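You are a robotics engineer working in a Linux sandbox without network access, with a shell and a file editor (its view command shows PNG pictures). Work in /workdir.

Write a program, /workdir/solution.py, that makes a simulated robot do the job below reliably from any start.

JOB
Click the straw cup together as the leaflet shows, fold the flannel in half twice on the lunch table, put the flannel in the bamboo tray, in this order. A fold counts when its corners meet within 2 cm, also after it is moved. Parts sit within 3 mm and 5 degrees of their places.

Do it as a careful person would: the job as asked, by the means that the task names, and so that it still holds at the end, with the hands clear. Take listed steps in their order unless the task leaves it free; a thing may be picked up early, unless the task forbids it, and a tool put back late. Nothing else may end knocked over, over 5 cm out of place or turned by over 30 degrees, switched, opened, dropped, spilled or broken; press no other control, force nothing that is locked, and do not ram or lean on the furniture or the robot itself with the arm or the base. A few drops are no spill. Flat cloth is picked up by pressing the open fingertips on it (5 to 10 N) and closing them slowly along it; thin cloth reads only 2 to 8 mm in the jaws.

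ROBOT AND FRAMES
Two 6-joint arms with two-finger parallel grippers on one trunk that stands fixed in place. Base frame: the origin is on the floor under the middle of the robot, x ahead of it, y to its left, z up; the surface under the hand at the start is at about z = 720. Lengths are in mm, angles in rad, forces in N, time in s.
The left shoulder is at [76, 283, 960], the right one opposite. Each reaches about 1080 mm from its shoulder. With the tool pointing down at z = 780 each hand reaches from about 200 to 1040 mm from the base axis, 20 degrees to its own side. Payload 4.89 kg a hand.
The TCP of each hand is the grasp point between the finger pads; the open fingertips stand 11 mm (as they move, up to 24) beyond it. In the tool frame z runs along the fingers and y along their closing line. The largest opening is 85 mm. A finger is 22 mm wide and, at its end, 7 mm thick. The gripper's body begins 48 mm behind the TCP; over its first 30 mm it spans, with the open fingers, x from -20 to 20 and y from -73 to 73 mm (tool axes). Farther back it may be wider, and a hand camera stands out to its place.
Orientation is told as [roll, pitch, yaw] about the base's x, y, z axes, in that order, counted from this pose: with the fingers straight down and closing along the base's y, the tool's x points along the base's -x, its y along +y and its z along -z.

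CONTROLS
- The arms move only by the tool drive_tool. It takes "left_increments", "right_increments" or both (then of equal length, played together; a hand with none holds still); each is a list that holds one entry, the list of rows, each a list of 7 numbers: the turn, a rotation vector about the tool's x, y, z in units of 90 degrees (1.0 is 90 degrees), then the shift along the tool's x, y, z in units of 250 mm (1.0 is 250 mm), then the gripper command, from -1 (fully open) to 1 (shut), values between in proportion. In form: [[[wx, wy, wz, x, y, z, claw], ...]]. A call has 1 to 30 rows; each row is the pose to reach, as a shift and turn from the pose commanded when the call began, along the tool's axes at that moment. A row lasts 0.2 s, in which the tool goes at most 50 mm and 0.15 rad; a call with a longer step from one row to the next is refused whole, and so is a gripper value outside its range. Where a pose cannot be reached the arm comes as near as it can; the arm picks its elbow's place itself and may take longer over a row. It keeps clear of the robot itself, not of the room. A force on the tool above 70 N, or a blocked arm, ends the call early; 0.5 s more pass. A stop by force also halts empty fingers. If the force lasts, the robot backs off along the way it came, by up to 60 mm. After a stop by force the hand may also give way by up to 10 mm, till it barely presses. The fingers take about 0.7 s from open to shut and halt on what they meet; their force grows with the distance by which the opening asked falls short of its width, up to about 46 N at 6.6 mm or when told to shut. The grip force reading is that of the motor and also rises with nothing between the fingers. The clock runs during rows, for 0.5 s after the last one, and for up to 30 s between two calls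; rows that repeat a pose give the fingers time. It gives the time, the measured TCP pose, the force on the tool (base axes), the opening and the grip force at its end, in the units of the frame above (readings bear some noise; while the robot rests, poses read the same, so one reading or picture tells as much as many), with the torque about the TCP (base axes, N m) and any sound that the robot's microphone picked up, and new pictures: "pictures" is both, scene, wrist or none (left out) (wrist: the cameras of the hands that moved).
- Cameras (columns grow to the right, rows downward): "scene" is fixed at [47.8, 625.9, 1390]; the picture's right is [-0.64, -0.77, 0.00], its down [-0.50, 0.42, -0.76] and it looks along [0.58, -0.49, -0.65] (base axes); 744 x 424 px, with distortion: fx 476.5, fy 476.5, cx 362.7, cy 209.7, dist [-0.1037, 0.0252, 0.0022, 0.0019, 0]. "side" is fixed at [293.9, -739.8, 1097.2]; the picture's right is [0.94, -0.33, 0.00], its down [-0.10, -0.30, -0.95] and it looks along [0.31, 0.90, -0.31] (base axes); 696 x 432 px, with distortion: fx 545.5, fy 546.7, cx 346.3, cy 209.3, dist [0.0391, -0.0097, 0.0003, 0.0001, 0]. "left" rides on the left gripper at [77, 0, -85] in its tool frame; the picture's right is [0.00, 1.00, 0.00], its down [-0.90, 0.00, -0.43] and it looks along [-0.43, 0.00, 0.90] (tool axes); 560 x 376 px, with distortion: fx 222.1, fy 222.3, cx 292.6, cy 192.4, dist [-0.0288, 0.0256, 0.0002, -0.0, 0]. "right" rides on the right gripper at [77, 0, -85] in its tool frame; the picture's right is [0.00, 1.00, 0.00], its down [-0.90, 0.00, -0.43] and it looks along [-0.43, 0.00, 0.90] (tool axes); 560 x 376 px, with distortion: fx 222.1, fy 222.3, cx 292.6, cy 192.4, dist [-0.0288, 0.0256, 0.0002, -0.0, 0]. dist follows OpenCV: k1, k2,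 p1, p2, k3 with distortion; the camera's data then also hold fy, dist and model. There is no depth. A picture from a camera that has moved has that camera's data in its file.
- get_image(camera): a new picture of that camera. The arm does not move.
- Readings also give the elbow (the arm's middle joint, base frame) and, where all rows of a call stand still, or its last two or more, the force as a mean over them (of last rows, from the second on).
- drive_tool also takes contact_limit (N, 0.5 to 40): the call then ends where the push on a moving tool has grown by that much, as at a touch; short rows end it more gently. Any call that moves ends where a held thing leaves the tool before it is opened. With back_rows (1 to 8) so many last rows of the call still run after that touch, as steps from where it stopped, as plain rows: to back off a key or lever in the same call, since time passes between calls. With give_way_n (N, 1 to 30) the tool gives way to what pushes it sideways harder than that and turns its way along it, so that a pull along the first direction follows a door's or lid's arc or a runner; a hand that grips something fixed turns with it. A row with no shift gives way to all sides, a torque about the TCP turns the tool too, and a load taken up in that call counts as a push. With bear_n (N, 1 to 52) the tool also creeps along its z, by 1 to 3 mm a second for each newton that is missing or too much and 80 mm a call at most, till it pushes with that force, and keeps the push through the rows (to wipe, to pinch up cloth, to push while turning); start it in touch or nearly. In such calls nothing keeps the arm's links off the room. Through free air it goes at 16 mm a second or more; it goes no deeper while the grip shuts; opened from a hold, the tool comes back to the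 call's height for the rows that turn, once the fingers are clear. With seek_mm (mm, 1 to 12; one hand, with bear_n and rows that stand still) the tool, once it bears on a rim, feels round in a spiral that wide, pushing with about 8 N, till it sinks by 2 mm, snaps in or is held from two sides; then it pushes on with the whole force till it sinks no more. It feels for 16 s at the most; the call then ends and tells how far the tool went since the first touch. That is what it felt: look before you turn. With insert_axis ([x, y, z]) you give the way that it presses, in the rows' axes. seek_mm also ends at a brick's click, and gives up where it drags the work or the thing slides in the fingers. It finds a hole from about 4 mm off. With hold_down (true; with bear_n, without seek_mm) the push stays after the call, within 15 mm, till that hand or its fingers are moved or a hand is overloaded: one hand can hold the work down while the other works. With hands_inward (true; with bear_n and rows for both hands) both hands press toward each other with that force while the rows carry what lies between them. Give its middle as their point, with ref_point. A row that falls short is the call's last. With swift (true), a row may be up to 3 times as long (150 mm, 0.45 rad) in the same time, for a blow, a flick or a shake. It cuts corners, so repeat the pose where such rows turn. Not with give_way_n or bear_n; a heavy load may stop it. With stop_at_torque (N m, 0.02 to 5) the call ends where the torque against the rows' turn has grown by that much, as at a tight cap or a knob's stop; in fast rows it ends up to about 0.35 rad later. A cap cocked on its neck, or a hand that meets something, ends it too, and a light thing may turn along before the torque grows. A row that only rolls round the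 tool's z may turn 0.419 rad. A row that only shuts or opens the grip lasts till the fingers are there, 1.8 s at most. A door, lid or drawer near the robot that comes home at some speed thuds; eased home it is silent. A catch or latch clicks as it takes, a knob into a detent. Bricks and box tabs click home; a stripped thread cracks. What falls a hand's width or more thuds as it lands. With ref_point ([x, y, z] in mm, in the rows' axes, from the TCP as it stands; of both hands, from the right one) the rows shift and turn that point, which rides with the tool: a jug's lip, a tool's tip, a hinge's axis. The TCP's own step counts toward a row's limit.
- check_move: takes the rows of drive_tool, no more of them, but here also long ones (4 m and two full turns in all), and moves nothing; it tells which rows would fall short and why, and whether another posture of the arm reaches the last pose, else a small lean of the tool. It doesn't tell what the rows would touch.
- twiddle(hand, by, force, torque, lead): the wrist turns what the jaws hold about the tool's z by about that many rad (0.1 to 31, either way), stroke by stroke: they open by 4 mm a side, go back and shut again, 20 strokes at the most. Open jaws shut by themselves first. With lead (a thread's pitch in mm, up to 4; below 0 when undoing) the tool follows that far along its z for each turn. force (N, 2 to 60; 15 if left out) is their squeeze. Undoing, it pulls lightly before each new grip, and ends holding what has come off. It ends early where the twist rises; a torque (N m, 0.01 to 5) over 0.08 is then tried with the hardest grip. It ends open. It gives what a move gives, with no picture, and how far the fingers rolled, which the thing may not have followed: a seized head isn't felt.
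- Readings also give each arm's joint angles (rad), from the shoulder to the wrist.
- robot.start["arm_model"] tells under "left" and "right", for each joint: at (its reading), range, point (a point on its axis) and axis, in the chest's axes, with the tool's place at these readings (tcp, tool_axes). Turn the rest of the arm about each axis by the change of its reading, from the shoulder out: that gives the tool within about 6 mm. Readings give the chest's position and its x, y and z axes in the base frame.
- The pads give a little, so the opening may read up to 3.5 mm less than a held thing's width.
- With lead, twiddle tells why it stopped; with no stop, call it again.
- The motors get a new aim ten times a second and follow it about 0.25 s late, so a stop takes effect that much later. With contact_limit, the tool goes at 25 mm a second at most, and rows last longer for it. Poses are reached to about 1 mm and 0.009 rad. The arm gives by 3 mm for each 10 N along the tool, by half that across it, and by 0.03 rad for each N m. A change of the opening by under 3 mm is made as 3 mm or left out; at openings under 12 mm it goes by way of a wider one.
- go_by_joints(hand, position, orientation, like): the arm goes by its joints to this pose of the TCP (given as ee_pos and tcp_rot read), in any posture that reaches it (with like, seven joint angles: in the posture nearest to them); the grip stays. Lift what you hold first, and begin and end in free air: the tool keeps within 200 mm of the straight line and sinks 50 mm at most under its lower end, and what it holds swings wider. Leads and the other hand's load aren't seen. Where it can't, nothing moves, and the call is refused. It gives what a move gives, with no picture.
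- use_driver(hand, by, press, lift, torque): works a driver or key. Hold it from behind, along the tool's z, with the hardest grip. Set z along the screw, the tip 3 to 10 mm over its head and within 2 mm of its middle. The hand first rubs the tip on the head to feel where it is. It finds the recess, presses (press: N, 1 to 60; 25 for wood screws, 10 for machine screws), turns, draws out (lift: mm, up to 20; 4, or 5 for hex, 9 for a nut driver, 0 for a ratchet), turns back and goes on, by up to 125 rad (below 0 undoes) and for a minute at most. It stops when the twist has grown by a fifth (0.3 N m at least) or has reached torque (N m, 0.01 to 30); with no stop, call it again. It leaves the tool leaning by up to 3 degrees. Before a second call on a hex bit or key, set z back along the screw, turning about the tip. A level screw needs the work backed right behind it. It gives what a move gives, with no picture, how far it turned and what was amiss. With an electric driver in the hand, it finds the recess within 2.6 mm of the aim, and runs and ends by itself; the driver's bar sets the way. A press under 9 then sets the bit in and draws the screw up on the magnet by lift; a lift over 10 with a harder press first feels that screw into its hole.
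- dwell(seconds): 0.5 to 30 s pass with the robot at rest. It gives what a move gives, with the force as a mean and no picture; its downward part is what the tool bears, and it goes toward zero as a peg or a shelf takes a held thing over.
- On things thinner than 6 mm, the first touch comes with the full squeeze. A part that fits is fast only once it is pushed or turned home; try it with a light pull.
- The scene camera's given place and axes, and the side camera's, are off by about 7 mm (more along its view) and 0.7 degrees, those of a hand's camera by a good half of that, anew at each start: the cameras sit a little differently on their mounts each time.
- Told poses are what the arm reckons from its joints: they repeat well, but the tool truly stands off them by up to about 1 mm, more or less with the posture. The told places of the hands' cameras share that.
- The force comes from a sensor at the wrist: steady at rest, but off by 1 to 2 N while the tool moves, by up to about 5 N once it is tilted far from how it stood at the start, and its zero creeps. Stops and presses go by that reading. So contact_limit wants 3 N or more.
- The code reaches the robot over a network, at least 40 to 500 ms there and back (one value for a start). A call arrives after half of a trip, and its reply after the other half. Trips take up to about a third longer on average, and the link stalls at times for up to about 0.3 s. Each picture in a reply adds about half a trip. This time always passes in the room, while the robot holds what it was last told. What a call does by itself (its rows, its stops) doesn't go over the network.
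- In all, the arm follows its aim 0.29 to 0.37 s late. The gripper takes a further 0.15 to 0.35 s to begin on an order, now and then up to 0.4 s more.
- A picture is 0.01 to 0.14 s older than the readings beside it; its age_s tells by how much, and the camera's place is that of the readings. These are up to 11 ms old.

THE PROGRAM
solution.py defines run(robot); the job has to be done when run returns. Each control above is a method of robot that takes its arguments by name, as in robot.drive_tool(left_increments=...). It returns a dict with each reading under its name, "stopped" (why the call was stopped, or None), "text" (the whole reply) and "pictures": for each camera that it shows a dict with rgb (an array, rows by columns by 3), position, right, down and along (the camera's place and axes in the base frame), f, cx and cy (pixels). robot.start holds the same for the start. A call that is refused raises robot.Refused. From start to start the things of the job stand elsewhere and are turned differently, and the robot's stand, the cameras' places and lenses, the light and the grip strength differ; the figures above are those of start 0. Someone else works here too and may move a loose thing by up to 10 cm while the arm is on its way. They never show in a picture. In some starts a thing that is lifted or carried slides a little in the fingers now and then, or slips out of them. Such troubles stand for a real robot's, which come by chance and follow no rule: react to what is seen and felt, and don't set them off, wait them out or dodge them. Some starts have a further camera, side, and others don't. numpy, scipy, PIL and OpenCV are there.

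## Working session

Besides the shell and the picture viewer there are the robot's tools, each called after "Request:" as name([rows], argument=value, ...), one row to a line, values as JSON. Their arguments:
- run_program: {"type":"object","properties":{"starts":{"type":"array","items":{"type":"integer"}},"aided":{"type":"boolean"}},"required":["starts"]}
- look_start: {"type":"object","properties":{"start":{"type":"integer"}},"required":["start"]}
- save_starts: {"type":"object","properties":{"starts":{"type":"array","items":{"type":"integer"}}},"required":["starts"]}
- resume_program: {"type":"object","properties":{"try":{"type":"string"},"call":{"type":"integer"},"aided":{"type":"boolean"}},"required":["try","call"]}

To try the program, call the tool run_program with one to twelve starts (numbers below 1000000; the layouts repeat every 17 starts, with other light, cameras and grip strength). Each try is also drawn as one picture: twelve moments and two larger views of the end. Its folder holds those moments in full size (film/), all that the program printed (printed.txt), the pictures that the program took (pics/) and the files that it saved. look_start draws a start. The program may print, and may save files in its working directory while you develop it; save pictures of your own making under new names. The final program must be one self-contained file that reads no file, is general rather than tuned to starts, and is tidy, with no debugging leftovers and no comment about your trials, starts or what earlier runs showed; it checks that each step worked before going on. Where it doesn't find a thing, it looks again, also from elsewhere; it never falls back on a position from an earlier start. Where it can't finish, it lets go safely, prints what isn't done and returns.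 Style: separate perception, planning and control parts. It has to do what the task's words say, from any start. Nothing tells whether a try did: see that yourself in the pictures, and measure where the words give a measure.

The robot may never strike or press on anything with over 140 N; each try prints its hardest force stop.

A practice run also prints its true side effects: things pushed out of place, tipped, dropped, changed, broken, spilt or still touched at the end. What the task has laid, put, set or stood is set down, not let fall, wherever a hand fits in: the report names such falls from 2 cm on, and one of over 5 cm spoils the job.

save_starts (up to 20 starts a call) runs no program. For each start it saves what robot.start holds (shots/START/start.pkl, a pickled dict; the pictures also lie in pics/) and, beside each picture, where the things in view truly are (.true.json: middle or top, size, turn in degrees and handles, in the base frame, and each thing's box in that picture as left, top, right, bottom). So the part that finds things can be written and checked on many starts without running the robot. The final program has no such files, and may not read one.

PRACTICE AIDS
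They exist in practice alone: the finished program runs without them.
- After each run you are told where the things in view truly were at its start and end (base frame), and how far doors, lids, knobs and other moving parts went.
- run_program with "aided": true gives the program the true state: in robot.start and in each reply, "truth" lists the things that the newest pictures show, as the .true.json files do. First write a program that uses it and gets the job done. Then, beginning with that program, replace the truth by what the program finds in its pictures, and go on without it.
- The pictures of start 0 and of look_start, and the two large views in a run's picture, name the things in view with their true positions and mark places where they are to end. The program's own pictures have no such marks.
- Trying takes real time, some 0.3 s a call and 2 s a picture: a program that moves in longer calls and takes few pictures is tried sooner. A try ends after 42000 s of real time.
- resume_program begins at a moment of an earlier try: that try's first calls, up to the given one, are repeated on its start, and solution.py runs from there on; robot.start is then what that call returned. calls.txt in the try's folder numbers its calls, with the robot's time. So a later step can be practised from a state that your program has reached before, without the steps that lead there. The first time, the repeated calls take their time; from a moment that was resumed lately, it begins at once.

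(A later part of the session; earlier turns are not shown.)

```bash
cd /workdir; cat src/g_control.py src/i_flannel.py src/j_run.py
```

```text
# ---------------------------------------------------------------------------
# Control
# ---------------------------------------------------------------------------

class Arm:
    """One arm: its readings, the pose last commanded, and its simple moves."""

    def __init__(self, rig, side):
        self.rig, self.side, self.camera = rig, side, Camera()
        self.base = at(rig.robot.start['arm_model'][side]['point'][0], 0)
        self.aim = Way(self.tcp, self.tool_axes, WIDE_OPEN)

    def reading(self, name):
        return np.array(self.rig.readings[f'{self.side}_{name}'], float)

    @property
    def tcp(self):
        return self.reading('ee_pos') - self.rig.table_height * Z

    @property
    def tool_axes(self):
        return Rotation.from_euler('xyz', self.reading('tcp_rot')).as_matrix() @ pointing_down(0)

    @property
    def gap(self):
        return float(self.reading('finger_gap'))

    @property
    def force(self):
        return self.reading('contact_force')

    @property
    def laden(self):
        return self.gap > 1.5 and self.reading('grip_force') > 4

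    @property
    def yaw(self):
        return attitude(self.aim.axes, heading(self.aim.place - self.base))[1]

    def take_pose_as_aim(self):
        self.aim = Way(self.tcp, self.tool_axes, self.aim.opening)

    def row(self, way):
        turning = Rotation.from_matrix(self.aim.axes.T @ way.axes).as_rotvec() / (np.pi / 2)
        shift = (way.place - self.aim.place) @ self.aim.axes / 250
        return [float(v) for v in (*turning, *shift, np.clip(1 - 2 * way.opening / WIDE_OPEN, -1, 1))]

    def between(self, start, end, count):
        """Poses from one to another, turning the way that the wrist's last joint allows."""
        (lean, yaw), (last_lean, last_yaw) = (attitude(w.axes, heading(w.place - self.base)) for w in (start, end))
        return [Way(start.place + t * (end.place - start.place),
                    Rotation.from_rotvec(lean + t * (last_lean - lean)).as_matrix()
                    @ pointing_down(yaw + t * (last_yaw - yaw)), end.opening)
                for t in np.arange(1, count + 1) / count]

    def rows_needed(self, start, end, step):
        axes = [start.axes] + [way.axes for way in self.between(start, end, 6)]
        turning = 6 * max(Rotation.from_matrix(a.T @ b).magnitude() for a, b in zip(axes, axes[1:]))
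        return max(1, int(np.ceil(max(np.linalg.norm(end.place - start.place) / step, turning / .135))))

    def can_reach(self, *ways):
        rows, start = [], self.aim
        for way in ways:
            way = way._replace(opening=self.aim.opening)
            rows += [self.row(w) for w in self.between(start, way, 4)]
            start = way
        return 'short' not in self.rig.robot.check_move(**{f'{self.side}_increments': [rows]})['text']

    def go(self, *ways, **options):
        return self.rig.drive({self: ways}, **options)

    def look(self, *ways, **options):
        """Move, come to rest and take a picture."""
        self.go(*(ways or [Way()]), hold=2, pictures='wrist', **options)
        return View(self.rig.pictures[self.side], self.camera, self.rig.table_height,
                    self.tcp, self.tool_axes, self.gap)

    def risen(self, level):
        return within_reach(self.aim._replace(place=at(self.aim.place, max(level, self.aim.place[2]))), self.base)

    def over_to(self, way, level=TRAVEL_LEVEL):
        """The ways that rise to a level, cross, and come down to a pose, or as near to it as the arm reaches."""
        level = max(level, min(self.aim.place[2], way.place[2]))
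        above = way._replace(place=at(way.place, max(level, way.place[2])))
        return [self.risen(level), within_reach(above, self.base), within_reach(way, self.base)]

    def shift(self, by, **options):
        return self.go(Way(self.aim.place + by), **options)

    def touch(self, place, force, step=4):
        """Move toward a place; tells whether something was met on the way."""
        return self.go(Way(place), step=step, contact_limit=force)

    def centre(self, point, target):
        """Bring a point of the tool frame exactly above a target."""
        for _ in range(3):
            error = (target - self.tcp - self.tool_axes @ point) * [1, 1, 0]
            if np.linalg.norm(error) < .25:
                break
            self.shift(error, hold=1)

    def press(self, force, resting, until):
        """Push down, by steps, till the force has grown this much or a condition holds; then ease off."""
        start = self.tcp[2]
        for share in (.5, .8, 1, 1, 1):
            missing = share * force - (self.force[2] - resting)
            if until() or start - self.tcp[2] > 9 or (share == 1 and missing < 2):
                break
            self.shift(-GIVE * abs(self.aim.axes[2, 2]).clip(.5) * max(missing, 2) * Z, step=3, hold=1)
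        for _ in range(3):
            if self.force[2] - resting > 4:
                self.shift(GIVE * (self.force[2] - resting) * Z)

    def tap_for_hole(self, rim):
        """Set a long part down at ever more places around, where dragging its tip would only swing it.

        rim is the hand's level when the tip meets the rim.
        """
        middle = self.aim.place
        around = [radius * towards(angle) for radius, count in ((1.8, 6), (3.6, 12)) for angle in np.arange(count) * 360 / count]
        for offset in [0 * X] + around:
            self.go(Way(at(self.aim.place, rim + 4)), Way(at(middle + offset, rim + 4)), hold=1)
            if not self.touch(at(middle + offset, rim - 10), 3.5, step=1.5):
                return

    def feel_for_hole(self):
        self.go(Way(), hold=2, bear_n=12, seek_mm=4, insert_axis=[float(v) for v in -Z @ self.aim.axes])
        self.shift(Z * GIVE * max(self.force[2], 0))
        self.take_pose_as_aim()

    def let_go(self):
        """Set down whatever the fingers hold, open them and rise."""
        if self.aim.opening == WIDE_OPEN and self.tcp[2] > TRAVEL_LEVEL:
            return
        self.take_pose_as_aim()
        if self.laden:
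            self.touch(at(self.aim.place, 28), 5)
        self.go(Way(opening=min(self.gap + 24, WIDE_OPEN)), hold=2, lenient=True)
        self.go(self.risen(TRAVEL_LEVEL), step=25, lenient=True)


class Rig:
    """The robot: plays ways as rows, for one arm or both together."""

    def __init__(self, robot):
        self.robot, self.readings, self.pictures = robot, robot.start, {}
        self.table_height, self.clicks = TABLE_HEIGHT, 0
        self.left, self.right = Arm(self, 'left'), Arm(self, 'right')

    def set_table_level(self, z):
        self.table_height += z
        for arm in (self.left, self.right):
            arm.aim = arm.aim._replace(place=arm.aim.place - z * Z)

    def drive(self, paths, step=45, hold=0, pictures=None, lenient=False, **options):
        """Tells whether the move was stopped; a stop that the options do not ask for is a Trouble."""
        poses = {arm: [arm.aim] for arm in paths}
        for ways in zip(*paths.values()):
            ends = {arm: Way(*(old if new is None else new for old, new in zip(poses[arm][-1], way)))
                    for arm, way in zip(paths, ways)}
            count = max(arm.rows_needed(poses[arm][-1], ends[arm], step) for arm in paths)
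            for arm in paths:
                poses[arm] += arm.between(poses[arm][-1], ends[arm], count)
        poses = {arm: rows[1:] + rows[-1:] * hold for arm, rows in poses.items()}
        while any(poses.values()):
            count = min(self._rows_for_a_call(arm, rows) for arm, rows in poses.items())
            now = {arm: rows[:count] for arm, rows in poses.items()}
            poses = {arm: rows[count:] for arm, rows in poses.items()}
            wanted = {'pictures': pictures} if pictures and not any(poses.values()) else {}
            stopped = self._play(now, lenient, **options, **wanted)
            if stopped and not (options or lenient):
                raise Trouble(f'a move was stopped: {stopped}')
            if stopped:
                return True
        return False

    @staticmethod
    def _rows_for_a_call(arm, rows):
        turned = [Rotation.from_matrix(arm.aim.axes.T @ way.axes).magnitude() for way in rows[:30]]
        return next((i for i, angle in enumerate(turned) if angle > 2.9), len(turned))

    def _play(self, poses, lenient, **options):
        rows = {f'{arm.side}_increments': [[arm.row(way) for way in ways]] for arm, ways in poses.items()}
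        try:
            reply = self.robot.drive_tool(**rows, **options)
        except self.robot.Refused as refusal:
            raise Trouble(f'a move was refused: {refusal}') from refusal
        self.readings, self.pictures = reply, reply.get('pictures', {})
        self.clicks += any(sound in str(reply.get('heard', '')) for sound in ('snap', 'click'))
        for arm, ways in poses.items():
            arm.aim = ways[-1]
        short = [arm for arm in poses if f'{arm.side} hand out of reach' in reply['text']]
        for arm in poses:
            adrift = np.linalg.norm(arm.force) < 2.5 and np.linalg.norm(arm.tcp - arm.aim.place) > 2
            if reply['stopped'] or short or adrift:
                arm.take_pose_as_aim()
        if short and not lenient:
            raise Trouble(f'the {short[0].side} hand does not reach')
        return reply['stopped'] or bool(short)


def persist(rig, step, tries, recover=None):
    """Run a step till it ends without a Trouble; after each one the hands let go, and recover prepares the next try."""
    for attempt in range(tries):
        try:
            if attempt and recover:
                recover()
            return step()
        except Trouble:
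            for arm in (rig.left, rig.right):
                arm.let_go()
            if attempt == tries - 1:
                raise


# ---------------------------------------------------------------------------
# The job: the flannel
# ---------------------------------------------------------------------------

class FlannelJob:
    """Both hands spread the flannel and fold it once; the left one folds it again and takes it to the tray."""

    def __init__(self, rig, scene):
        self.rig, self.scene, self.left, self.right = rig, scene, rig.left, rig.right
        self.sides = {rig.left: 1, rig.right: -1}
        self.patch = None           # the flannel as last seen
        self.open_corner = None     # where its four corners lie once it is folded

    def spot(self, ahead, aside=0.0, z=0.0):
        """A place counted from the table's edge and the middle of the free strip."""
        return np.array([self.scene.edge + ahead, self.scene.cloth_line + aside, z])

    def park(self, arm):
        side = self.sides[arm]
        if side * (arm.aim.place[1] - self.scene.cloth_line) < 290 or arm.aim.place[2] < TRAVEL_LEVEL:
            arm.go(*arm.over_to(Way(self.spot(200, side * 320, 250), pointing_down(0), WIDE_OPEN)))

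    def look_down(self, arm, place, height):
        self.park(self.right if arm is self.left else self.left)
        offset = at(place, 0) - arm.base
        place = arm.base + unit(offset) * min(np.linalg.norm(offset), 770)
        return arm.look(*arm.over_to(camera_above(place, height, 0, 10)._replace(opening=WIDE_OPEN), 150))

    def observe(self, arm, near, level=3.0, height=400.0):
        """Find the whole flannel, from above; level is how high its outline lies."""
        for shift in (0, 0, 0, 200 * Y, -400 * Y):
            patch = find_flannel(self.look_down(arm, near + shift, height), self.scene.edge, level)
            if patch and patch.whole:
                self.patch = patch
                return patch
            near, height = patch.centre if patch else near + shift, min(height + 35, 470)
        raise Trouble('the flannel is not to be seen as a whole')

    def pinch(self, pinches, force=10.0):
        """Set the open fingers on the cloth and close them along it."""
        drive, level = self.rig.drive, {}
        drive({arm: arm.over_to(p.pose(28, p.opening)._replace(opening=p.opening), 130) for arm, p in pinches.items()})
        for arm, p in pinches.items():
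            if not arm.touch(p.pose(-6, p.opening).place, 3.5):
                raise Trouble('the fingers met nothing where the flannel should be')
            level[arm] = p.height(arm.tcp) - GIVE * force
        drive({arm: [p.pose(level[arm] + .5, p.opening), p.pose(level[arm], p.opening)] + p.closing(level[arm])
               for arm, p in pinches.items()}, hold=1, lenient=True)
        drive({arm: [p.pose(28, 10)] for arm, p in pinches.items()}, step=15)
        self.check_hold(*pinches)

    @staticmethod
    def check_hold(*arms):
        if min(arm.gap for arm in arms) < 1.5:
            raise Trouble('the flannel is not between the fingers')

    def release(self, arms, opening):
        """Open the fingers where they are, and draw them back out of the cloth."""
        self.rig.drive({arm: [Way(arm.aim.place + i * Z, None, opening) for i in range(4)]
                        + [Way(arm.aim.place - 30 * arm.aim.axes[:, 2] + 5 * Z),
                           Way(arm.aim.place - 30 * arm.aim.axes[:, 2] + 60 * Z, pointing_down(arm.yaw))]
                        for arm in arms})

    def slide(self, start, goal, spin=0.0):
        """Push the cloth over the table under the open fingertips."""
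        arm = self.left
        arm.go(*arm.over_to(Way(at(start, 75), pointing_down(70), WIDE_OPEN)))
        if not arm.touch(at(start, 8), 4):
            raise Trouble('the fingers met nothing where the flannel should be')
        z = arm.tcp[2] - 1.5
        arm.go(Way(at(start, z)), Way(at(goal, z), pointing_down(70 + spin)), Way(at(goal, z + 4)), step=20)
        arm.shift(50 * Z)

    def corners_to_lift(self):
        """Two neighbouring corners, the right one first, after bringing them within reach of both hands."""
        goal = self.spot(180, -15)
        for remaining in (2, 1, 0):
            pairs = self.patch.corner_pairs()
            if not pairs:
                raise Trouble('the flannel shows no two corners')
            right, left = sorted(pairs[0], key=lambda tip: tip.place[1])
            askew = heading(left.place - right.place) - 90
            if not remaining or abs(askew) < 50 and distance(self.patch.centre, goal) < 90:
                return right, left
            self.slide(self.patch.centre, goal, np.clip(-askew, -45, 45))
            self.observe(self.left, goal + 25 * X, height=360)

    def lay_out(self):
        """Lift the flannel by two corners, let it hang out and draw it flat onto the table."""
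        drive = self.rig.drive
        tips = self.corners_to_lift()
        self.park(self.left)
        for arm, tip in zip((self.right, self.left), tips):
            self.pinch({arm: corner_pinch(tip, self.patch.centre, self.sides[arm], arm.base)}, 9)
        drive({arm: [Way(at(arm.aim.place, 160)), Way(self.spot(155, side * 95, 350), pointing_down(-70 * side))]
               for arm, side in self.sides.items()}, step=35)
        drive({arm: [Way(self.spot(155, side * 165, 350))] for arm, side in self.sides.items()},
              step=3, contact_limit=3)
        self.check_hold(*self.sides)
        drive({arm: laying_ways(self.scene, arm.tcp[1] - 3 * side, side) for arm, side in self.sides.items()}, step=28)
        self.release(self.sides, 30)

    def spread(self):
        self.observe(self.left, self.patch.centre if self.patch else self.spot(250, 140))
        self.lay_out()
        patch = self.observe(self.right, self.spot(245))
        if patch.area < .92 * CLOTH_SIDE ** 2 or np.abs(patch.sides() - CLOTH_SIDE).max() > 25:
            raise Trouble('the flannel does not lie flat')

    def fold_once(self):
        """Lift the flannel by its middle line, so that the halves hang together, and lay it down."""
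        drive, corners = self.rig.drive, self.patch.corners()
        self.pinch(dict(zip(self.sides, middle_pinches(corners))))
        straighten = turn(Z, 90 - heading(corners[0] - corners[1]))
        middle = (self.left.aim.place + self.right.aim.place) / 2
        ways = {arm: first_fold_ways(self.scene, straighten @ (arm.aim.place - middle) * [1, 1, 0],
                                     straighten @ arm.aim.axes, HANGING_LEAN[arm.side]) for arm in self.sides}
        drive({arm: [Way(at(arm.aim.place, 170)), w[0]] for arm, w in ways.items()}, step=25, hold=3)
        self.check_hold(*self.sides)
        drive({arm: w[1:3] for arm, w in ways.items()}, step=15)
        drive({arm: w[3:] for arm, w in ways.items()}, step=20)
        self.check_hold(*self.sides)
        self.release(self.sides, 36)
        near, right, far, left = self.observe(self.right, self.spot(165), 7, 330).sides()
        if max(abs(near - CLOTH_SIDE), abs(far - CLOTH_SIDE)) > 30 or max(abs(right - 143), abs(left - 143)) > 25:
            raise Trouble('the halves of the flannel do not lie on each other')

    def fold_again(self):
        """Carry the strip's right end over onto its left end."""
        arm, corners = self.left, self.patch.corners()
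        pinch, over, out = second_fold(corners)
        self.park(self.right)
        self.pinch({arm: pinch}, 11)
        arm.go(*over, step=20)
        self.check_hold(arm)
        arm.go(*out, step=20)
        self.open_corner = corners[0]
        packet = self.observe(arm, (corners[0] + corners[2]) / 2 + 70 * Y, 12, 300)
        if np.abs(packet.sides() - 152).max() > 30:
            raise Trouble('the quarters of the flannel do not lie on each other')

    def fold(self):
        persist(self.rig, self.spread, 4)
        self.fold_once()
        self.fold_again()

    def find_tray(self):
        near = self.spot(235, 350, TRAY_RIM)
        for shift, height in ((0, 400), (-60 * X, 440), (80 * Y + 60 * X, 440)):
            view = self.look_down(self.left, near + shift, height)
            tray = find_rectangle([view], (TRAY_SIDE,) * 2, near, 180)
            if tray:
                return tray
        raise Trouble('the tray is nowhere to be seen')

    def scoop_up(self, scoop):
        """Clamp all four layers near the open corner; gives the height of the packet's top."""
        arm = self.left
        arm.go(*arm.over_to(scoop.pose(38, scoop.opening, 18)._replace(opening=scoop.opening), 130))
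        if not arm.touch(arm.aim.place - 30 * Z, 4):
            raise Trouble('the fingers met nothing where the flannel should be')
        top = 38 + arm.tcp[2] - scoop.pose(38, scoop.opening, 18).place[2] - 1.5
        arm.go(*scoop.closing(top), hold=1, lenient=True)
        self.check_hold(arm)
        return top

    def put_in_tray(self):
        """Draw the packet by its open corner, so that the layers cannot shift there, into the tray."""
        arm = self.left
        tray = self.find_tray()
        for _ in range(3):
            packet = self.observe(arm, self.patch.centre, 12, 300)
            if lies_in(packet, tray):
                return
            scoop = corner_scoop(packet, self.open_corner)
            top = self.scoop_up(scoop)
            carrying = leaned(arm.aim.axes, scoop.side, 40)
            drag, out, self.open_corner = drag_to_tray(scoop, carrying, top, packet.centre, tray)
            arm.go(Way(arm.aim.place + 10 * Z), fingertips_at(at(scoop.spot, top + 25), carrying, 16, scoop.side),
                   step=10)
            arm.go(*drag, step=22)
            arm.go(*out, step=20)
            self.patch.centre = at(tray.centre, 0)
            tray = self.find_tray()
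        raise Trouble('the flannel does not come to lie in the tray')


# ---------------------------------------------------------------------------
# The whole job
# ---------------------------------------------------------------------------

def run(robot):
    rig, scene = Rig(robot), Scene()
    lookout = Lookout(rig, scene)
    cup, flannel = CupJob(rig, scene, lookout), FlannelJob(rig, scene)
    steps = (('find the things', lookout.survey, 2, True),
             ('clear the holder out of the way', cup.clear_the_strip, 1, True),
             ('click the cup together', cup.assemble, 1, False),
             ('fold the flannel twice', flannel.fold, 2, True),
             ('put the flannel in the tray', flannel.put_in_tray, 2, True))
    rig.left.go(*rig.left.over_to(Way(np.array([560.0, 330, 335]), pointing_down(0), WIDE_OPEN)), lenient=True)
    for index, (name, step, tries, needed_later) in enumerate(steps):
        try:
            persist(rig, step, tries)
        except Trouble as trouble:
            print(f'Not done: {name} ({trouble}).')
            if needed_later:
                for later in steps[index + 1:]:
                    print(f'Not done: {later[0]}.')
                return
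```

```bash
cd /workdir; cat src/h_cup.py; cat tmp/dbg.py; cat tmp/cuponly.py tmp/sum.sh
```

```text
# ---------------------------------------------------------------------------
# The job: the cup
# ---------------------------------------------------------------------------

class Lookout:
    """The right hand's camera keeps the scene up to date."""

    POSTS = ((600, -210, 0, 0), (600, -210, 0, 25), (520, -480, 0, 15), (650, -50, 30, 10), (600, -350, -70, 10))

    def __init__(self, rig, scene):
        self.rig, self.arm, self.scene = rig, rig.right, scene
        self.ruled_out = {}     # by kind: a place where it has just been missed

    def overviews(self):
        """Ever more pictures from high up."""
        views = []
        for x, y, yaw, lean in self.POSTS:
            way = Way(np.array([x, y, 335.0]), leaned(pointing_down(yaw), towards(yaw), lean))
            views.append(self.arm.look(*self.arm.over_to(way)))
            yield views

    def views_around(self, middle, height):
        arm = self.arm
        ways = [camera_above(middle - .18 * height * towards(yaw), height, yaw)._replace(opening=WIDE_OPEN)
                for yaw in heading(middle - arm.base) + np.array([-90, 0, 90])]
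        return [arm.look(*arm.over_to(way, height - 85)) for way in ways]

    def search(self, kind, views):
        scene = self.scene
        if kind is HOLDER and scene.in_cup:
            face = search_seated(scene.cup_face, views, scene.may_hold_a_part)
            return face and Body(HOLDER, at(face.foot, 0), Z)
        missed = self.ruled_out.get(kind)
        return search(kind, views, lambda place: scene.may_hold_a_part(place)
                      and (missed is None or distance(place, missed) > 20), scene.bodies.get(kind))

    def search_widely(self, kind):
        for views in self.overviews():
            body = self.search(kind, views[-1:])
            if body:
                return body
        raise Trouble(f'the {kind.name} is nowhere to be seen')

    def survey(self):
        """Find the table's edge, the parts and the board; then gauge the table's height and the camera."""
        scene = self.scene
        for views in self.overviews():
            if len(views) > 1:
                scene.edge = scene.edge or find_table_edge(views[-1])
            if scene.edge and len(views) > 1:
                found = {kind: scene.bodies.get(kind) or self.search(kind, views[-2:]) for kind in (HOLDER,) + PARTS}
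                scene.bodies = {kind: body for kind, body in found.items() if body}
                if len(scene.bodies) > 3:
                    middle = np.median([body.foot for body in scene.bodies.values()], 0)
                    scene.board = find_rectangle(views, BOARD_SIDES, at(middle, BOARD_THICKNESS), 130)
                if scene.board and len(scene.bodies) == len(found):
                    break
        if not scene.board or HOLDER not in scene.bodies:
            raise Trouble('the holder or the board with the parts is nowhere to be seen')
        self.gauge_table()
        self.gauge_camera()
        scene.edge = find_table_edge(views[1]) or scene.edge

    def gauge_table(self):
        arm, spot = self.arm, assembly_spot(self.scene)
        arm.go(*arm.over_to(Way(at(spot, 50), pointing_down(0), 14)))
        if not arm.touch(at(spot, 0), 4):
            raise Trouble('the table is not where it was seen')
        level = arm.tcp[2] - finger_reach(arm.gap)
        if abs(level) > 2.5:
            self.rig.set_table_level(level)

    def gauge_camera(self):
        """Views from three sides tell how the camera sits on the hand, and just where the parts are."""
        scene = self.scene
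        views = self.views_around(np.mean([body.foot for body in scene.bodies.values()], 0), 275)
        self.note_board(views)
        for _ in range(2):
            seen = [self.search(kind, views) for kind in (HOLDER,) + PARTS]
            guesses = [settled(body, scene.sure_level(body)) for body in seen if body]
            if len(guesses) < 3:
                guesses = [settled(body, scene.sure_level(body)) for body in scene.bodies.values()]
            scene.bodies.update({body.kind: body for body in fit(guesses, views, calibrate=True)})
        scene.handles = handle_heading(scene.bodies[HOLDER], views)
        self.note_board(views)

    def note_board(self, views):
        scene = self.scene
        scene.move_board(find_rectangle(views, BOARD_SIDES, scene.board.centre, 110) or scene.board)
        straw = scene.bodies.get(STRAW)
        if straw and straw.tilt < 20 and STRAW not in scene.in_cup:
            scene.stand = at(straw.point(STAND_TOP - BOARD_THICKNESS), 0)

    def take_stock(self):
        """After things have moved: find the cup, the loose parts and the board anew."""
        scene = self.scene
        views = self.views_around((2 * scene.board.centre + scene.cup) / 3, 330)
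        scene.bodies[HOLDER] = self.search(HOLDER, views) or self.search_widely(HOLDER)
        for kind in PARTS[len(scene.in_cup):]:
            body = self.search(kind, views)
            if body:
                scene.bodies[kind] = body
        scene.handles = handle_heading(scene.bodies[HOLDER], views)
        if scene.in_cup:
            scene.place_cup(scene.cup)
        self.note_board(views)

    def close_views(self, body):
        """From either side of the part, and from where the hand comes down on it."""
        arm, scene = self.arm, self.scene
        grasp, obstacles = plan_grasp(scene, body, arm.base, arm.yaw), scene.obstacles()
        axes = pointing_down(attitude(grasp.axes, heading(body.foot - arm.base))[1])
        places = [body.middle + axes @ offset for offset in ([-45, 42, 0], [-45, -42, 0], [0, 0, 0])]
        level = max([90] + [passing_height(obstacles, a, b, 30) for a, b in zip(places, places[1:])])
        crossing = max(level, passing_height(obstacles, arm.aim.place, places[0], 45))
        return [arm.look(*arm.over_to(Way(at(place, level), axes, max(body.kind.opening, 60)), height))
                for place, height in zip(places, (crossing, level, level))]

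    def look_closely(self, kind):
        """Find a loose part from just above it; where it has gone, follow it."""
        scene = self.scene
        self.ruled_out = {}
        for _ in range(4):
            if kind not in scene.bodies:
                scene.bodies[kind] = self.search_widely(kind)
            body = scene.bodies[kind]
            views = self.close_views(body)
            found = search(kind, views, lambda place: distance(place, body.middle) < 40, body)
            if found and distance(found.middle, body.middle) < 20:
                scene.bodies[kind], = fit([settled(found)], views, (2, 1.2))
                if kind is HOLDER:
                    scene.handles = handle_heading(found, views)
                self.ruled_out = {}
                return scene.bodies[kind]
            if not found and kind is not HOLDER:
                self.ruled_out = {kind: scene.bodies.pop(kind).middle}
            self.take_stock()
        raise Trouble(f'the {kind.name} cannot be found from near by')

    def is_still_there(self, body):
        view = self.arm.look()
        seen, = fit([Guess(body, (3, 3, 0), (1, 1, 1))], [view], (4, 2, 1.2))
        return distance(seen.middle, body.middle) < 3 and agreement(seen, [view]) > .3

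    def sight_cup(self, kind, axes_for_cup, below):
        """Find a part of the cup with the camera right above it; gives the picture.

        The hand or its load reaches so far below the TCP.
        """
        arm, scene = self.arm, self.scene
        lowest = kind.grip_at - 2 if kind is STRAW else kind.hidden
        for _ in range(3):
            axes = axes_for_cup()
            obstacles = scene.obstacles()
            place = scene.cup - axes @ CAMERA_PLACE
            level = max(scene.cup_top + 18 + below, passing_height(obstacles, place, scene.cup, below + 6))
            crossing = max(level, passing_height(obstacles, arm.aim.place, place, below + 6))
            view = arm.look(*arm.over_to(Way(at(place, level), axes), crossing), step=30)
            body, = fit([Guess(scene.bodies[kind], (8, 8, 0), lowest=lowest)], [view], (4, 2, 1.2))
            if agreement(body, [view], lowest) > .3 and distance(body.foot, scene.cup) < 5:
                scene.place_cup(body.foot)
                return view
            scene.place_cup((self.search(HOLDER, [view]) or self.search_widely(HOLDER)).foot)
            scene.handles = handle_heading(scene.bodies[HOLDER], [view])
        raise Trouble(f'the {kind.name} is not to be seen in the cup')

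    def check_cup(self, kind):
        self.arm.go(Way(opening=WIDE_OPEN))
        self.sight_cup(kind, lambda: pointing_down(self.arm.yaw), 24)


class CupJob:
    """The right hand moves the holder off the flannel's strip of table and builds the cup in it."""

    MATE = {LINER: HOLDER, BAND: LINER, LID: LINER, STRAW: LID, MOUTHPIECE: STRAW, COVER: LID}

    def __init__(self, rig, scene, lookout):
        self.rig, self.arm, self.scene, self.lookout = rig, rig.right, scene, lookout

    def reach_for(self, kind):
        """Bring the open fingers round a loose part; gives the part and the grasp."""
        arm, scene = self.arm, self.scene
        for _ in range(3):
            body = self.lookout.look_closely(kind)
            grasp = plan_grasp(scene, body, arm.base, arm.yaw)
            level = max(arm.aim.place[2], grasp.place[2] + 30) + (50 if body.tilt > 5 else 0)
            above = grasp.place + grasp.axes[:, 2] * (level - grasp.place[2]) / grasp.axes[2, 2]
            arm.go(*arm.over_to(grasp._replace(place=above), level), step=30)
            if not arm.touch(grasp.place, 6, step=5) and self.lookout.is_still_there(body):
                return body, grasp
            arm.go(Way(above), step=25)
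            self.lookout.take_stock()
        raise Trouble(f'the {kind.name} does not stay where it is seen')

    def holds(self, kind):
        return abs(self.arm.gap - kind.grip_width) < 3

    def move_holder(self):
        """Carry the empty holder, low and lightly held, to the assembly spot."""
        arm, scene = self.arm, self.scene
        for _ in range(3):
            holder, grasp = self.reach_for(HOLDER)
            arm.go(Way(opening=HOLDER.grip_width + 6), hold=2, lenient=True)
            arm.go(Way(opening=HOLDER.grip_width - 1), hold=2, lenient=True)
            spot, obstacles, below = assembly_spot(scene), scene.obstacles(HOLDER), grasp.place[2] - holder.foot[2]
            corner = np.array([spot[0], holder.foot[1], 0])
            level = max(passing_height(obstacles, a, b, below) for a, b in ((holder.foot, corner), (corner, spot)))
            lengthwise = pointing_down(nearest_yaw(X, arm.yaw))
            arm.go(Way(at(holder.foot, level)), Way(at(corner, level)), Way(axes=lengthwise), Way(at(spot, level)),
                   Way(at(spot, below + 12)), step=35)
            arm.touch(at(spot, below - 1), 4, step=3)
            arm.go(Way(opening=WIDE_OPEN), lenient=True)
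            scene.bodies[HOLDER], scene.handles = Body(HOLDER, spot, Z), 90.0
            if distance(self.lookout.look_closely(HOLDER).foot, spot) < 60:
                return
        raise Trouble('the holder cannot be carried aside')

    def lay_aside(self, body, held):
        """Carry a held, lying part to where the holder first stood, and lay it with its top end toward the robot."""
        arm, scene = self.arm, self.scene
        spot, below = scene.free_spot, arm.aim.place[2] - scene.level(body.middle)[0]
        level = passing_height(scene.obstacles(body.kind), body.middle, spot, below + 6, radius=90)
        spin = np.clip(wrap(arm.yaw + 180 - heading(body.axis)), -130, 130) - arm.yaw
        arm.go(arm.risen(level), Way(at(spot, level), turn(Z, spin) @ arm.aim.axes),
               Way(at(spot, below + 14)), step=30)
        arm.touch(at(spot, below - 3), 4, step=3)
        scene.bodies[body.kind] = held.carried(arm.tcp, arm.tool_axes)
        arm.go(Way(opening=min(arm.gap + 20, WIDE_OPEN)), hold=2, lenient=True)

    def pick_up(self, kind):
        """Gives the part in the tool frame, and the grasp."""
        arm = self.arm
        for _ in range(3):
            body, grasp = self.reach_for(kind)
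            arm.go(Way(opening=0), hold=1, lenient=True)
            held = body.seen_from(arm.tcp, arm.tool_axes)
            if arm.laden and body.lying and angle_between(grasp.axes[:, 2], -Z) < 1:
                self.lay_aside(body, held)
            elif self.holds(kind):
                axis = unit(held.axis * [1, 0, 1])
                return Body(kind, held.point(kind.grip_at) * [1, 0, 1] - axis * kind.grip_at, axis), grasp
            else:
                break
        raise Trouble(f'the {kind.name} is not between the fingers')

    def bring_over_cup(self, held):
        """Carry the part to the cup and look at both; gives the part in the tool frame anew."""
        arm, scene, kind = self.arm, self.scene, held.kind
        if angle_between(held.axis, -Z) < 30:
            view = self.lookout.sight_cup(self.MATE[kind], lambda: fitting_attitudes(scene, held, arm.base)[0],
                                          held.foot[2])
        else:
            level = scene.cup_top + 50 + kind.grip_at
            arm.go(arm.risen(level), step=25)
            for axes in fitting_attitudes(scene, held, arm.base):
                ways = [Way(at(scene.cup, z) - axes @ held.foot, axes) for z in (level - kind.grip_at, kind.seat - 8)]
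                if arm.can_reach(*ways):
                    break
            else:
                raise Trouble(f'the arm cannot hold the {kind.name} upright over the cup')
            view = arm.look(ways[0], step=30)
        self.check_hold(kind)
        return fit_in_hand(held, view)

    def check_hold(self, kind):
        if not self.holds(kind):
            raise Trouble(f'the {kind.name} has slipped out of the fingers')

    def upright_over_cup(self, held, z):
        """The pose that holds a part upright with its foot at this height over the cup's middle."""
        axis = self.arm.aim.axes @ held.axis
        axes = turn(np.cross(axis, Z), angle_between(axis, Z)) @ self.arm.aim.axes
        return Way(at(self.scene.cup, z) - axes @ held.foot, axes)

    def aim_straw(self, held):
        """Just above the lid, one picture shows both the straw's tip and the hole."""
        view = self.arm.look(self.upright_over_cup(held, STRAW.entry + 9), step=15)
        lid, = fit([Guess(self.scene.bodies[LID], (2, 2, 0))], [view], (2, 1.2))
        self.scene.place_cup(lid.foot)
        return fit_in_hand(held, view)

    def lower_into_cup(self, held):
        """Tells whether the part went past the rim that it enters."""
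        arm, kind = self.arm, held.kind

        def entered():
            return (arm.tcp + arm.tool_axes @ held.foot)[2] < kind.entry - min(.35 * (kind.entry - kind.seat), 7)

        def sink():
            return arm.touch(at(arm.aim.place, self.upright_over_cup(held, kind.seat - 12).place[2]), 9, step=4)

        hover = self.upright_over_cup(held, self.scene.cup_top + 16)
        arm.go(hover._replace(place=at(hover.place, arm.aim.place[2])), hover, step=25)
        if kind is STRAW:
            held = self.aim_straw(held)
        start = self.upright_over_cup(held, kind.entry + 4)
        if not arm.go(start, step=5, contact_limit=5):
            arm.centre(held.foot, self.scene.cup)
            if kind is STRAW:
                arm.tap_for_hole(start.place[2] - 4)
            elif not sink():
                raise Trouble(f'the {kind.name} met nothing where the cup should be')
        if not entered() and kind is not STRAW:
            arm.feel_for_hole()
        if entered() and arm.force[2] < 4:
            sink()
        self.check_hold(kind)
        return entered()

    def press_from_above(self, kind, done):
        """Push a part that sits loosely in the cup home with the fingertips on its top."""
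        arm, scene = self.arm, self.scene
        rim = max(r for r, h in kind.section if h == kind.height)
        gap = 2 * rim - 9 if rim > 20 else 0
        top = kind.seat + kind.height + finger_reach(gap)
        arm.go(*arm.over_to(Way(at(scene.cup, top + 22), pointing_down(nearest_yaw(towards(scene.handles + 90), 0)), gap),
                            top + 60), hold=1)
        resting = arm.force[2]
        if not arm.touch(at(scene.cup, top - 6), 6):
            raise Trouble(f'the {kind.name} is not on the cup')
        arm.press(CLICK_FORCE if kind.clicks else SEATING_FORCE, resting, done)
        standing_out = arm.tcp[2] - top
        arm.shift(40 * Z)
        if standing_out > 3 and not done():
            raise Trouble(f'the {kind.name} does not go home')

    def insert(self, kind, clicked):
        """Fetch a part and push it into the cup; tells whether that has brought it home."""
        arm, scene = self.arm, self.scene
        if kind not in scene.bodies or scene.bodies[kind].lying:
            self.lookout.check_cup(self.MATE[kind])
        held, grasp = self.pick_up(kind)
        del scene.bodies[kind]
        try:
            for remaining in (2, 1, 0):
                held = self.bring_over_cup(held)
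                resting = arm.force[2]
                if self.lower_into_cup(held):
                    break
                arm.shift(25 * Z, step=15)
                if not remaining:
                    raise Trouble(f'the {kind.name} catches on the rim')
        except Trouble:
            if self.holds(kind):
                self.put_back(kind, grasp)
            raise
        upright = angle_between(held.axis, -Z) < 30
        arm.press(SIDEWAYS_FORCE if not upright else CLICK_FORCE if kind.clicks else SEATING_FORCE, resting, clicked)
        scene.in_cup.append(kind)
        scene.place_cup(scene.cup)
        arm.go(Way(opening=kind.opening), hold=1, lenient=True)
        away = -arm.aim.axes[:, 2] * (kind.height - kind.grip_at + 15 if upright else kind.radius + 25)
        arm.go(Way(arm.aim.place + away), Way(arm.aim.place + away + (0 if upright else 80) * Z), step=20)
        return clicked() or upright and not kind.clicks

    def put_back(self, kind, grasp):
        """After a mishap: take a part that is still held back to above its old place."""
        lift = STAND_TOP + 5 if kind is STRAW else 15
        self.arm.go(*self.arm.over_to(Way(grasp.place + lift * Z, grasp.axes), self.scene.cup_top + kind.grip_at + 50),
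                    step=30, lenient=True)

    def add(self, kind):
        clicks = self.rig.clicks

        def clicked():
            return self.rig.clicks > clicks

        if kind in self.scene.in_cup or not self.insert(kind, clicked):
            self.press_from_above(kind, clicked)

    def clear_the_strip(self):
        persist(self.rig, self.move_holder, 5, self.lookout.take_stock)

    def assemble(self):
        for kind in PARTS:
            persist(self.rig, partial(self.add, kind), 6, self.lookout.take_stock)
        self.lookout.check_cup(COVER)




# ======== debugging tail ========
import time as _time, builtins as _b, traceback as _tb
np.set_printoptions(precision=1, suppress=True, linewidth=250)
_T = {}; _T0 = _time.time(); _RIG = []
_TN = dict(holder='holder', liner='liner', band='band', lid='lid', straw='blue', mouthpiece='mouth', cover='green')
def log(*a):
    with open('log.txt', 'a') as f: _b.print(*a, file=f)
def _truth(n):
    return next((t for k, t in _T.items() if n in k), None)
def _l(v, d=1): return np.round(np.asarray(v, float), d).tolist()
def _fmt(x):
    if isinstance(x, Kind): return x.name
    if isinstance(x, Body):
        t = _truth(_TN[x.kind.name]); s = f'{x.kind.name} mid {_l(x.middle)} ax {_l(x.axis, 3)}'
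        if t and np.linalg.norm(x.foot) > 250:
            s += f" ERR {_l(x.point(36 if x.kind is HOLDER else x.kind.height / 2) - np.array(t['centre']) + 720 * Z)} tilt {x.tilt:.0f}/{t['tilt']}"
        return s
    if isinstance(x, Way): return f'Way({_l(x.place)} yaw {attitude(x.axes, 0)[1]:.0f} lean {angle_between(-Z, x.axes[:, 2]):.0f})'
    if isinstance(x, Patch): return f'Patch(whole {x.whole} area {x.area / 292 ** 2:.3f} c {_l(x.centre[:2], 0)} hd {x.heading:.1f} sides {_l(x.sides(), 0)} rag {x.raggedness():.0f} corners {_l(x.corners()[:, :2], 0)})'
    if isinstance(x, Rectangle): return f'Rect({_l(x.centre)} {x.heading})'
    if isinstance(x, Tip): return f'Tip({_l(x.place[:2], 0)} {heading(x.inward):.0f} f{x.fault:.0f})'
    if isinstance(x, (tuple, list)): return '(' + ', '.join(_fmt(y) for y in x) + ')'
    if isinstance(x, np.ndarray): return str(_l(x))
    if isinstance(x, float): return f'{x:.2f}'
    if isinstance(x, Arm): return x.side
    if isinstance(x, (int, bool, str, type(None), np.bool_)): return str(x)
    return '.'
def _cloth(tag):
    t = _truth('flannel')
    if t:
        C = np.array(t['own_corners']); log(f'   CLOTH {tag}', _l(C - 720 * Z, 0), 'open', t['lies_open'], 'top', t['top_z'] - 720, 'c', t['centre'][:2], 'max', round(max(distance(a, b) for a in C for b in C)))
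def _trace(owner, name, after=None):
    f = owner[name] if isinstance(owner, dict) else getattr(owner, name)
    def g(*a, **k):
        if not isinstance(owner, dict): log(f'>> {name}', *(_fmt(x) for x in a[1:]))
        try: r = f(*a, **k)
        except Trouble as e:
            log(f'!! {name}: {e}'); raise
        if r is not None or isinstance(owner, dict): log(f'<< {name}', _fmt(a[0]) if isinstance(owner, dict) else '', _fmt(r))
        if after: after(a, r)
        return r
    if isinstance(owner, dict): owner[name] = g
    else: setattr(owner, name, g)
_play = Rig._play
def _play2(s, poses, lenient, **o):
    r = _play(s, poses, lenient, **o); R = s.readings
    for t in R.get('truth', []): _T[t['name']] = t
    extra = ' | '.join(l for l in R['text'].split('\n') if not any(k in l.split(':')[0] for k in ('time_s', 'ee_pos', 'tcp_rot', 'contact_force', 'mean force', 'ft_torque', 'finger_gap', 'grip_force', 'joint angles', 'elbow', 'joints allow', 'chest', 'stops so far', 'stopped')))
    for a, w in poses.items():
        log(f"   {R['time_s']} {a.side[0]} n{len(w)} {_l(w[-1].place)} > {_l(a.tcp)} y{a.yaw:.0f} l{angle_between(-Z, a.tool_axes[:, 2]):.0f} F{_l(a.force)} g{a.gap}/{R[a.side + '_grip_force']}", *o.values(), str(r or '')[:75], extra)
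    return r
Rig._play = _play2
def _parts(a, r):
    for n, k in _TN.items():
        t = _truth(k)
        if t: log('   TRUE', n, _l(np.array(t['centre']) - 720 * Z, 0), t['yaw'], t['tilt'], _l(np.array(t['foot_top_z']) - 720, 0))
def _one(a, r):
    k = a[1].kind if isinstance(a[1], Body) else a[1]; arm = a[0].arm
    if isinstance(r, Body): log('   HELD', _fmt(r.carried(arm.tcp, arm.tool_axes)))
    else: log('   SEEN', _fmt(a[0].scene.bodies[k]))
def _surveyed(a, r):
    s = a[0].scene; t = _truth('lunch'); log('   EDGE', s.edge, t and s.edge - t['top'][0], 'board', _fmt(s.board), _truth('board') and _truth('board')['centre'], 'mount', _l(a[0].arm.camera.mount * [1, 1, 1, 57, 57, 57], 2), 'table', a[0].rig.table_height)
    for b in s.bodies.values(): log('   SEEN', _fmt(b))
_ag = agreement
def _ag2(b, views, lowest=None):
    import sys
    r = _ag(b, views, lowest)
    if sys._getframe(1).f_code.co_name in ('sight_cup', 'is_still_there'): log(f'   AGREE {r:.2f}', _fmt(b))
    return r
agreement = _ag2
for _n in ('search', 'search_seated', 'find_flannel', 'find_rectangle'): _trace(globals(), _n)
_trace(Lookout, 'survey', _surveyed); _trace(Lookout, 'take_stock', _surveyed); _trace(CupJob, 'bring_over_cup', _one); _trace(CupJob, 'assemble', _parts); _trace(Lookout, 'sight_cup', _one); _trace(CupJob, 'aim_straw', _one)
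for _n in ('look_closely', 'search_widely'): _trace(Lookout, _n)
for _n in ('reach_for', 'move_holder', 'pick_up', 'lower_into_cup', 'press_from_above', 'add', 'put_back', 'lay_aside'): _trace(CupJob, _n)
for _n in ('let_go', 'feel_for_hole', 'tap_for_hole', 'press'): _trace(Arm, _n)
_trace(FlannelJob, 'observe', lambda a, r: _cloth('seen'))
for _n in ('corners_to_lift', 'spread', 'fold_once', 'fold_again', 'put_in_tray', 'scoop_up', 'pinch'): _trace(FlannelJob, _n)
_trace(FlannelJob, 'find_tray', lambda a, r: log('   TRUE tray', _truth('bamboo') and (_truth('bamboo')['centre'], _truth('bamboo')['yaw'] % 90)))
_run = run
def run(robot):
    for t in robot.start.get('truth', []): _T[t['name']] = t
    try: _MAIN(robot)
    except Exception: log(_tb.format_exc()); raise
    finally: log('REAL', round(_time.time() - _T0))
_MAIN = _run
FlannelJob.fold = lambda s: None
FlannelJob.put_in_tray = lambda s: None
#!/bin/bash
# summary of a batch's cup logs
for d in /workdir/runs/$1_start*; do echo "== $(basename $d) $(grep -h '^DROPS\|^REAL' $d/log.txt | tr '\n' ' ') $(grep -h EDGE $d/log.txt | head -1 | sed 's/.*mount/mount/')"
python3 - $d/log.txt <<'P'
import sys,re
L=open(sys.argv[1]).read().split('\n'); out=[]; last=None
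for i,l in enumerate(L):
    if l.startswith('>> add'): out.append('|'+l[7:])
    elif l.startswith('!!'):
        m=l.split(': ',1)[1]
        if m!=last: out.append(f'[{i+1}:{m.replace("a move was stopped: stopped in ","").replace("(right hand): the ","")[:46]}]')
        last=m; continue
    elif l.startswith('DROPPED'): out.append('DROP')
    elif l.startswith('>> take_stock'): out.append('stock')
    elif l.startswith('>> feel'): out.append('seek')
    elif ' 3.5 stopped' in l and out and 'straw' in [o[1:] for o in out if o[0]=='|'][-1:]: out.append('tap')
    elif l.startswith('>> spread'): break
    elif l.startswith('>> lay_aside'): out.append('aside')
    elif l.startswith('>> press_from'): out.append('top')
    elif l.startswith('<< lower_into_cup  False'): out.append('rim')
    elif l.startswith('   AGREE') and float(l.split()[1])<.45: out.append(f'ag{l.split()[1]}{l.split()[2][:2]}')
    elif l.startswith('<< look_closely'):
        m=re.search(r'ERR \[(.*)\] tilt (\d+)/(\d+)',l)
        if m:
            e=[float(x) for x in m[1].split(',')]
            if max(map(abs,e))>2.6 or abs(int(m[2])-int(m[3]))>5: out.append(f'ERR{i+1}{e}t{m[2]}/{m[3]}')
            elif int(m[3])>5: out.append(f't{m[3]}')
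    elif 'Traceback' in l: out.append('CRASH')
    if 'heard' in l: out.append(l.split('heard: ')[-1][:5])
    if l.startswith('>>'): last=None
print('  ',' '.join(out))
P
done
```

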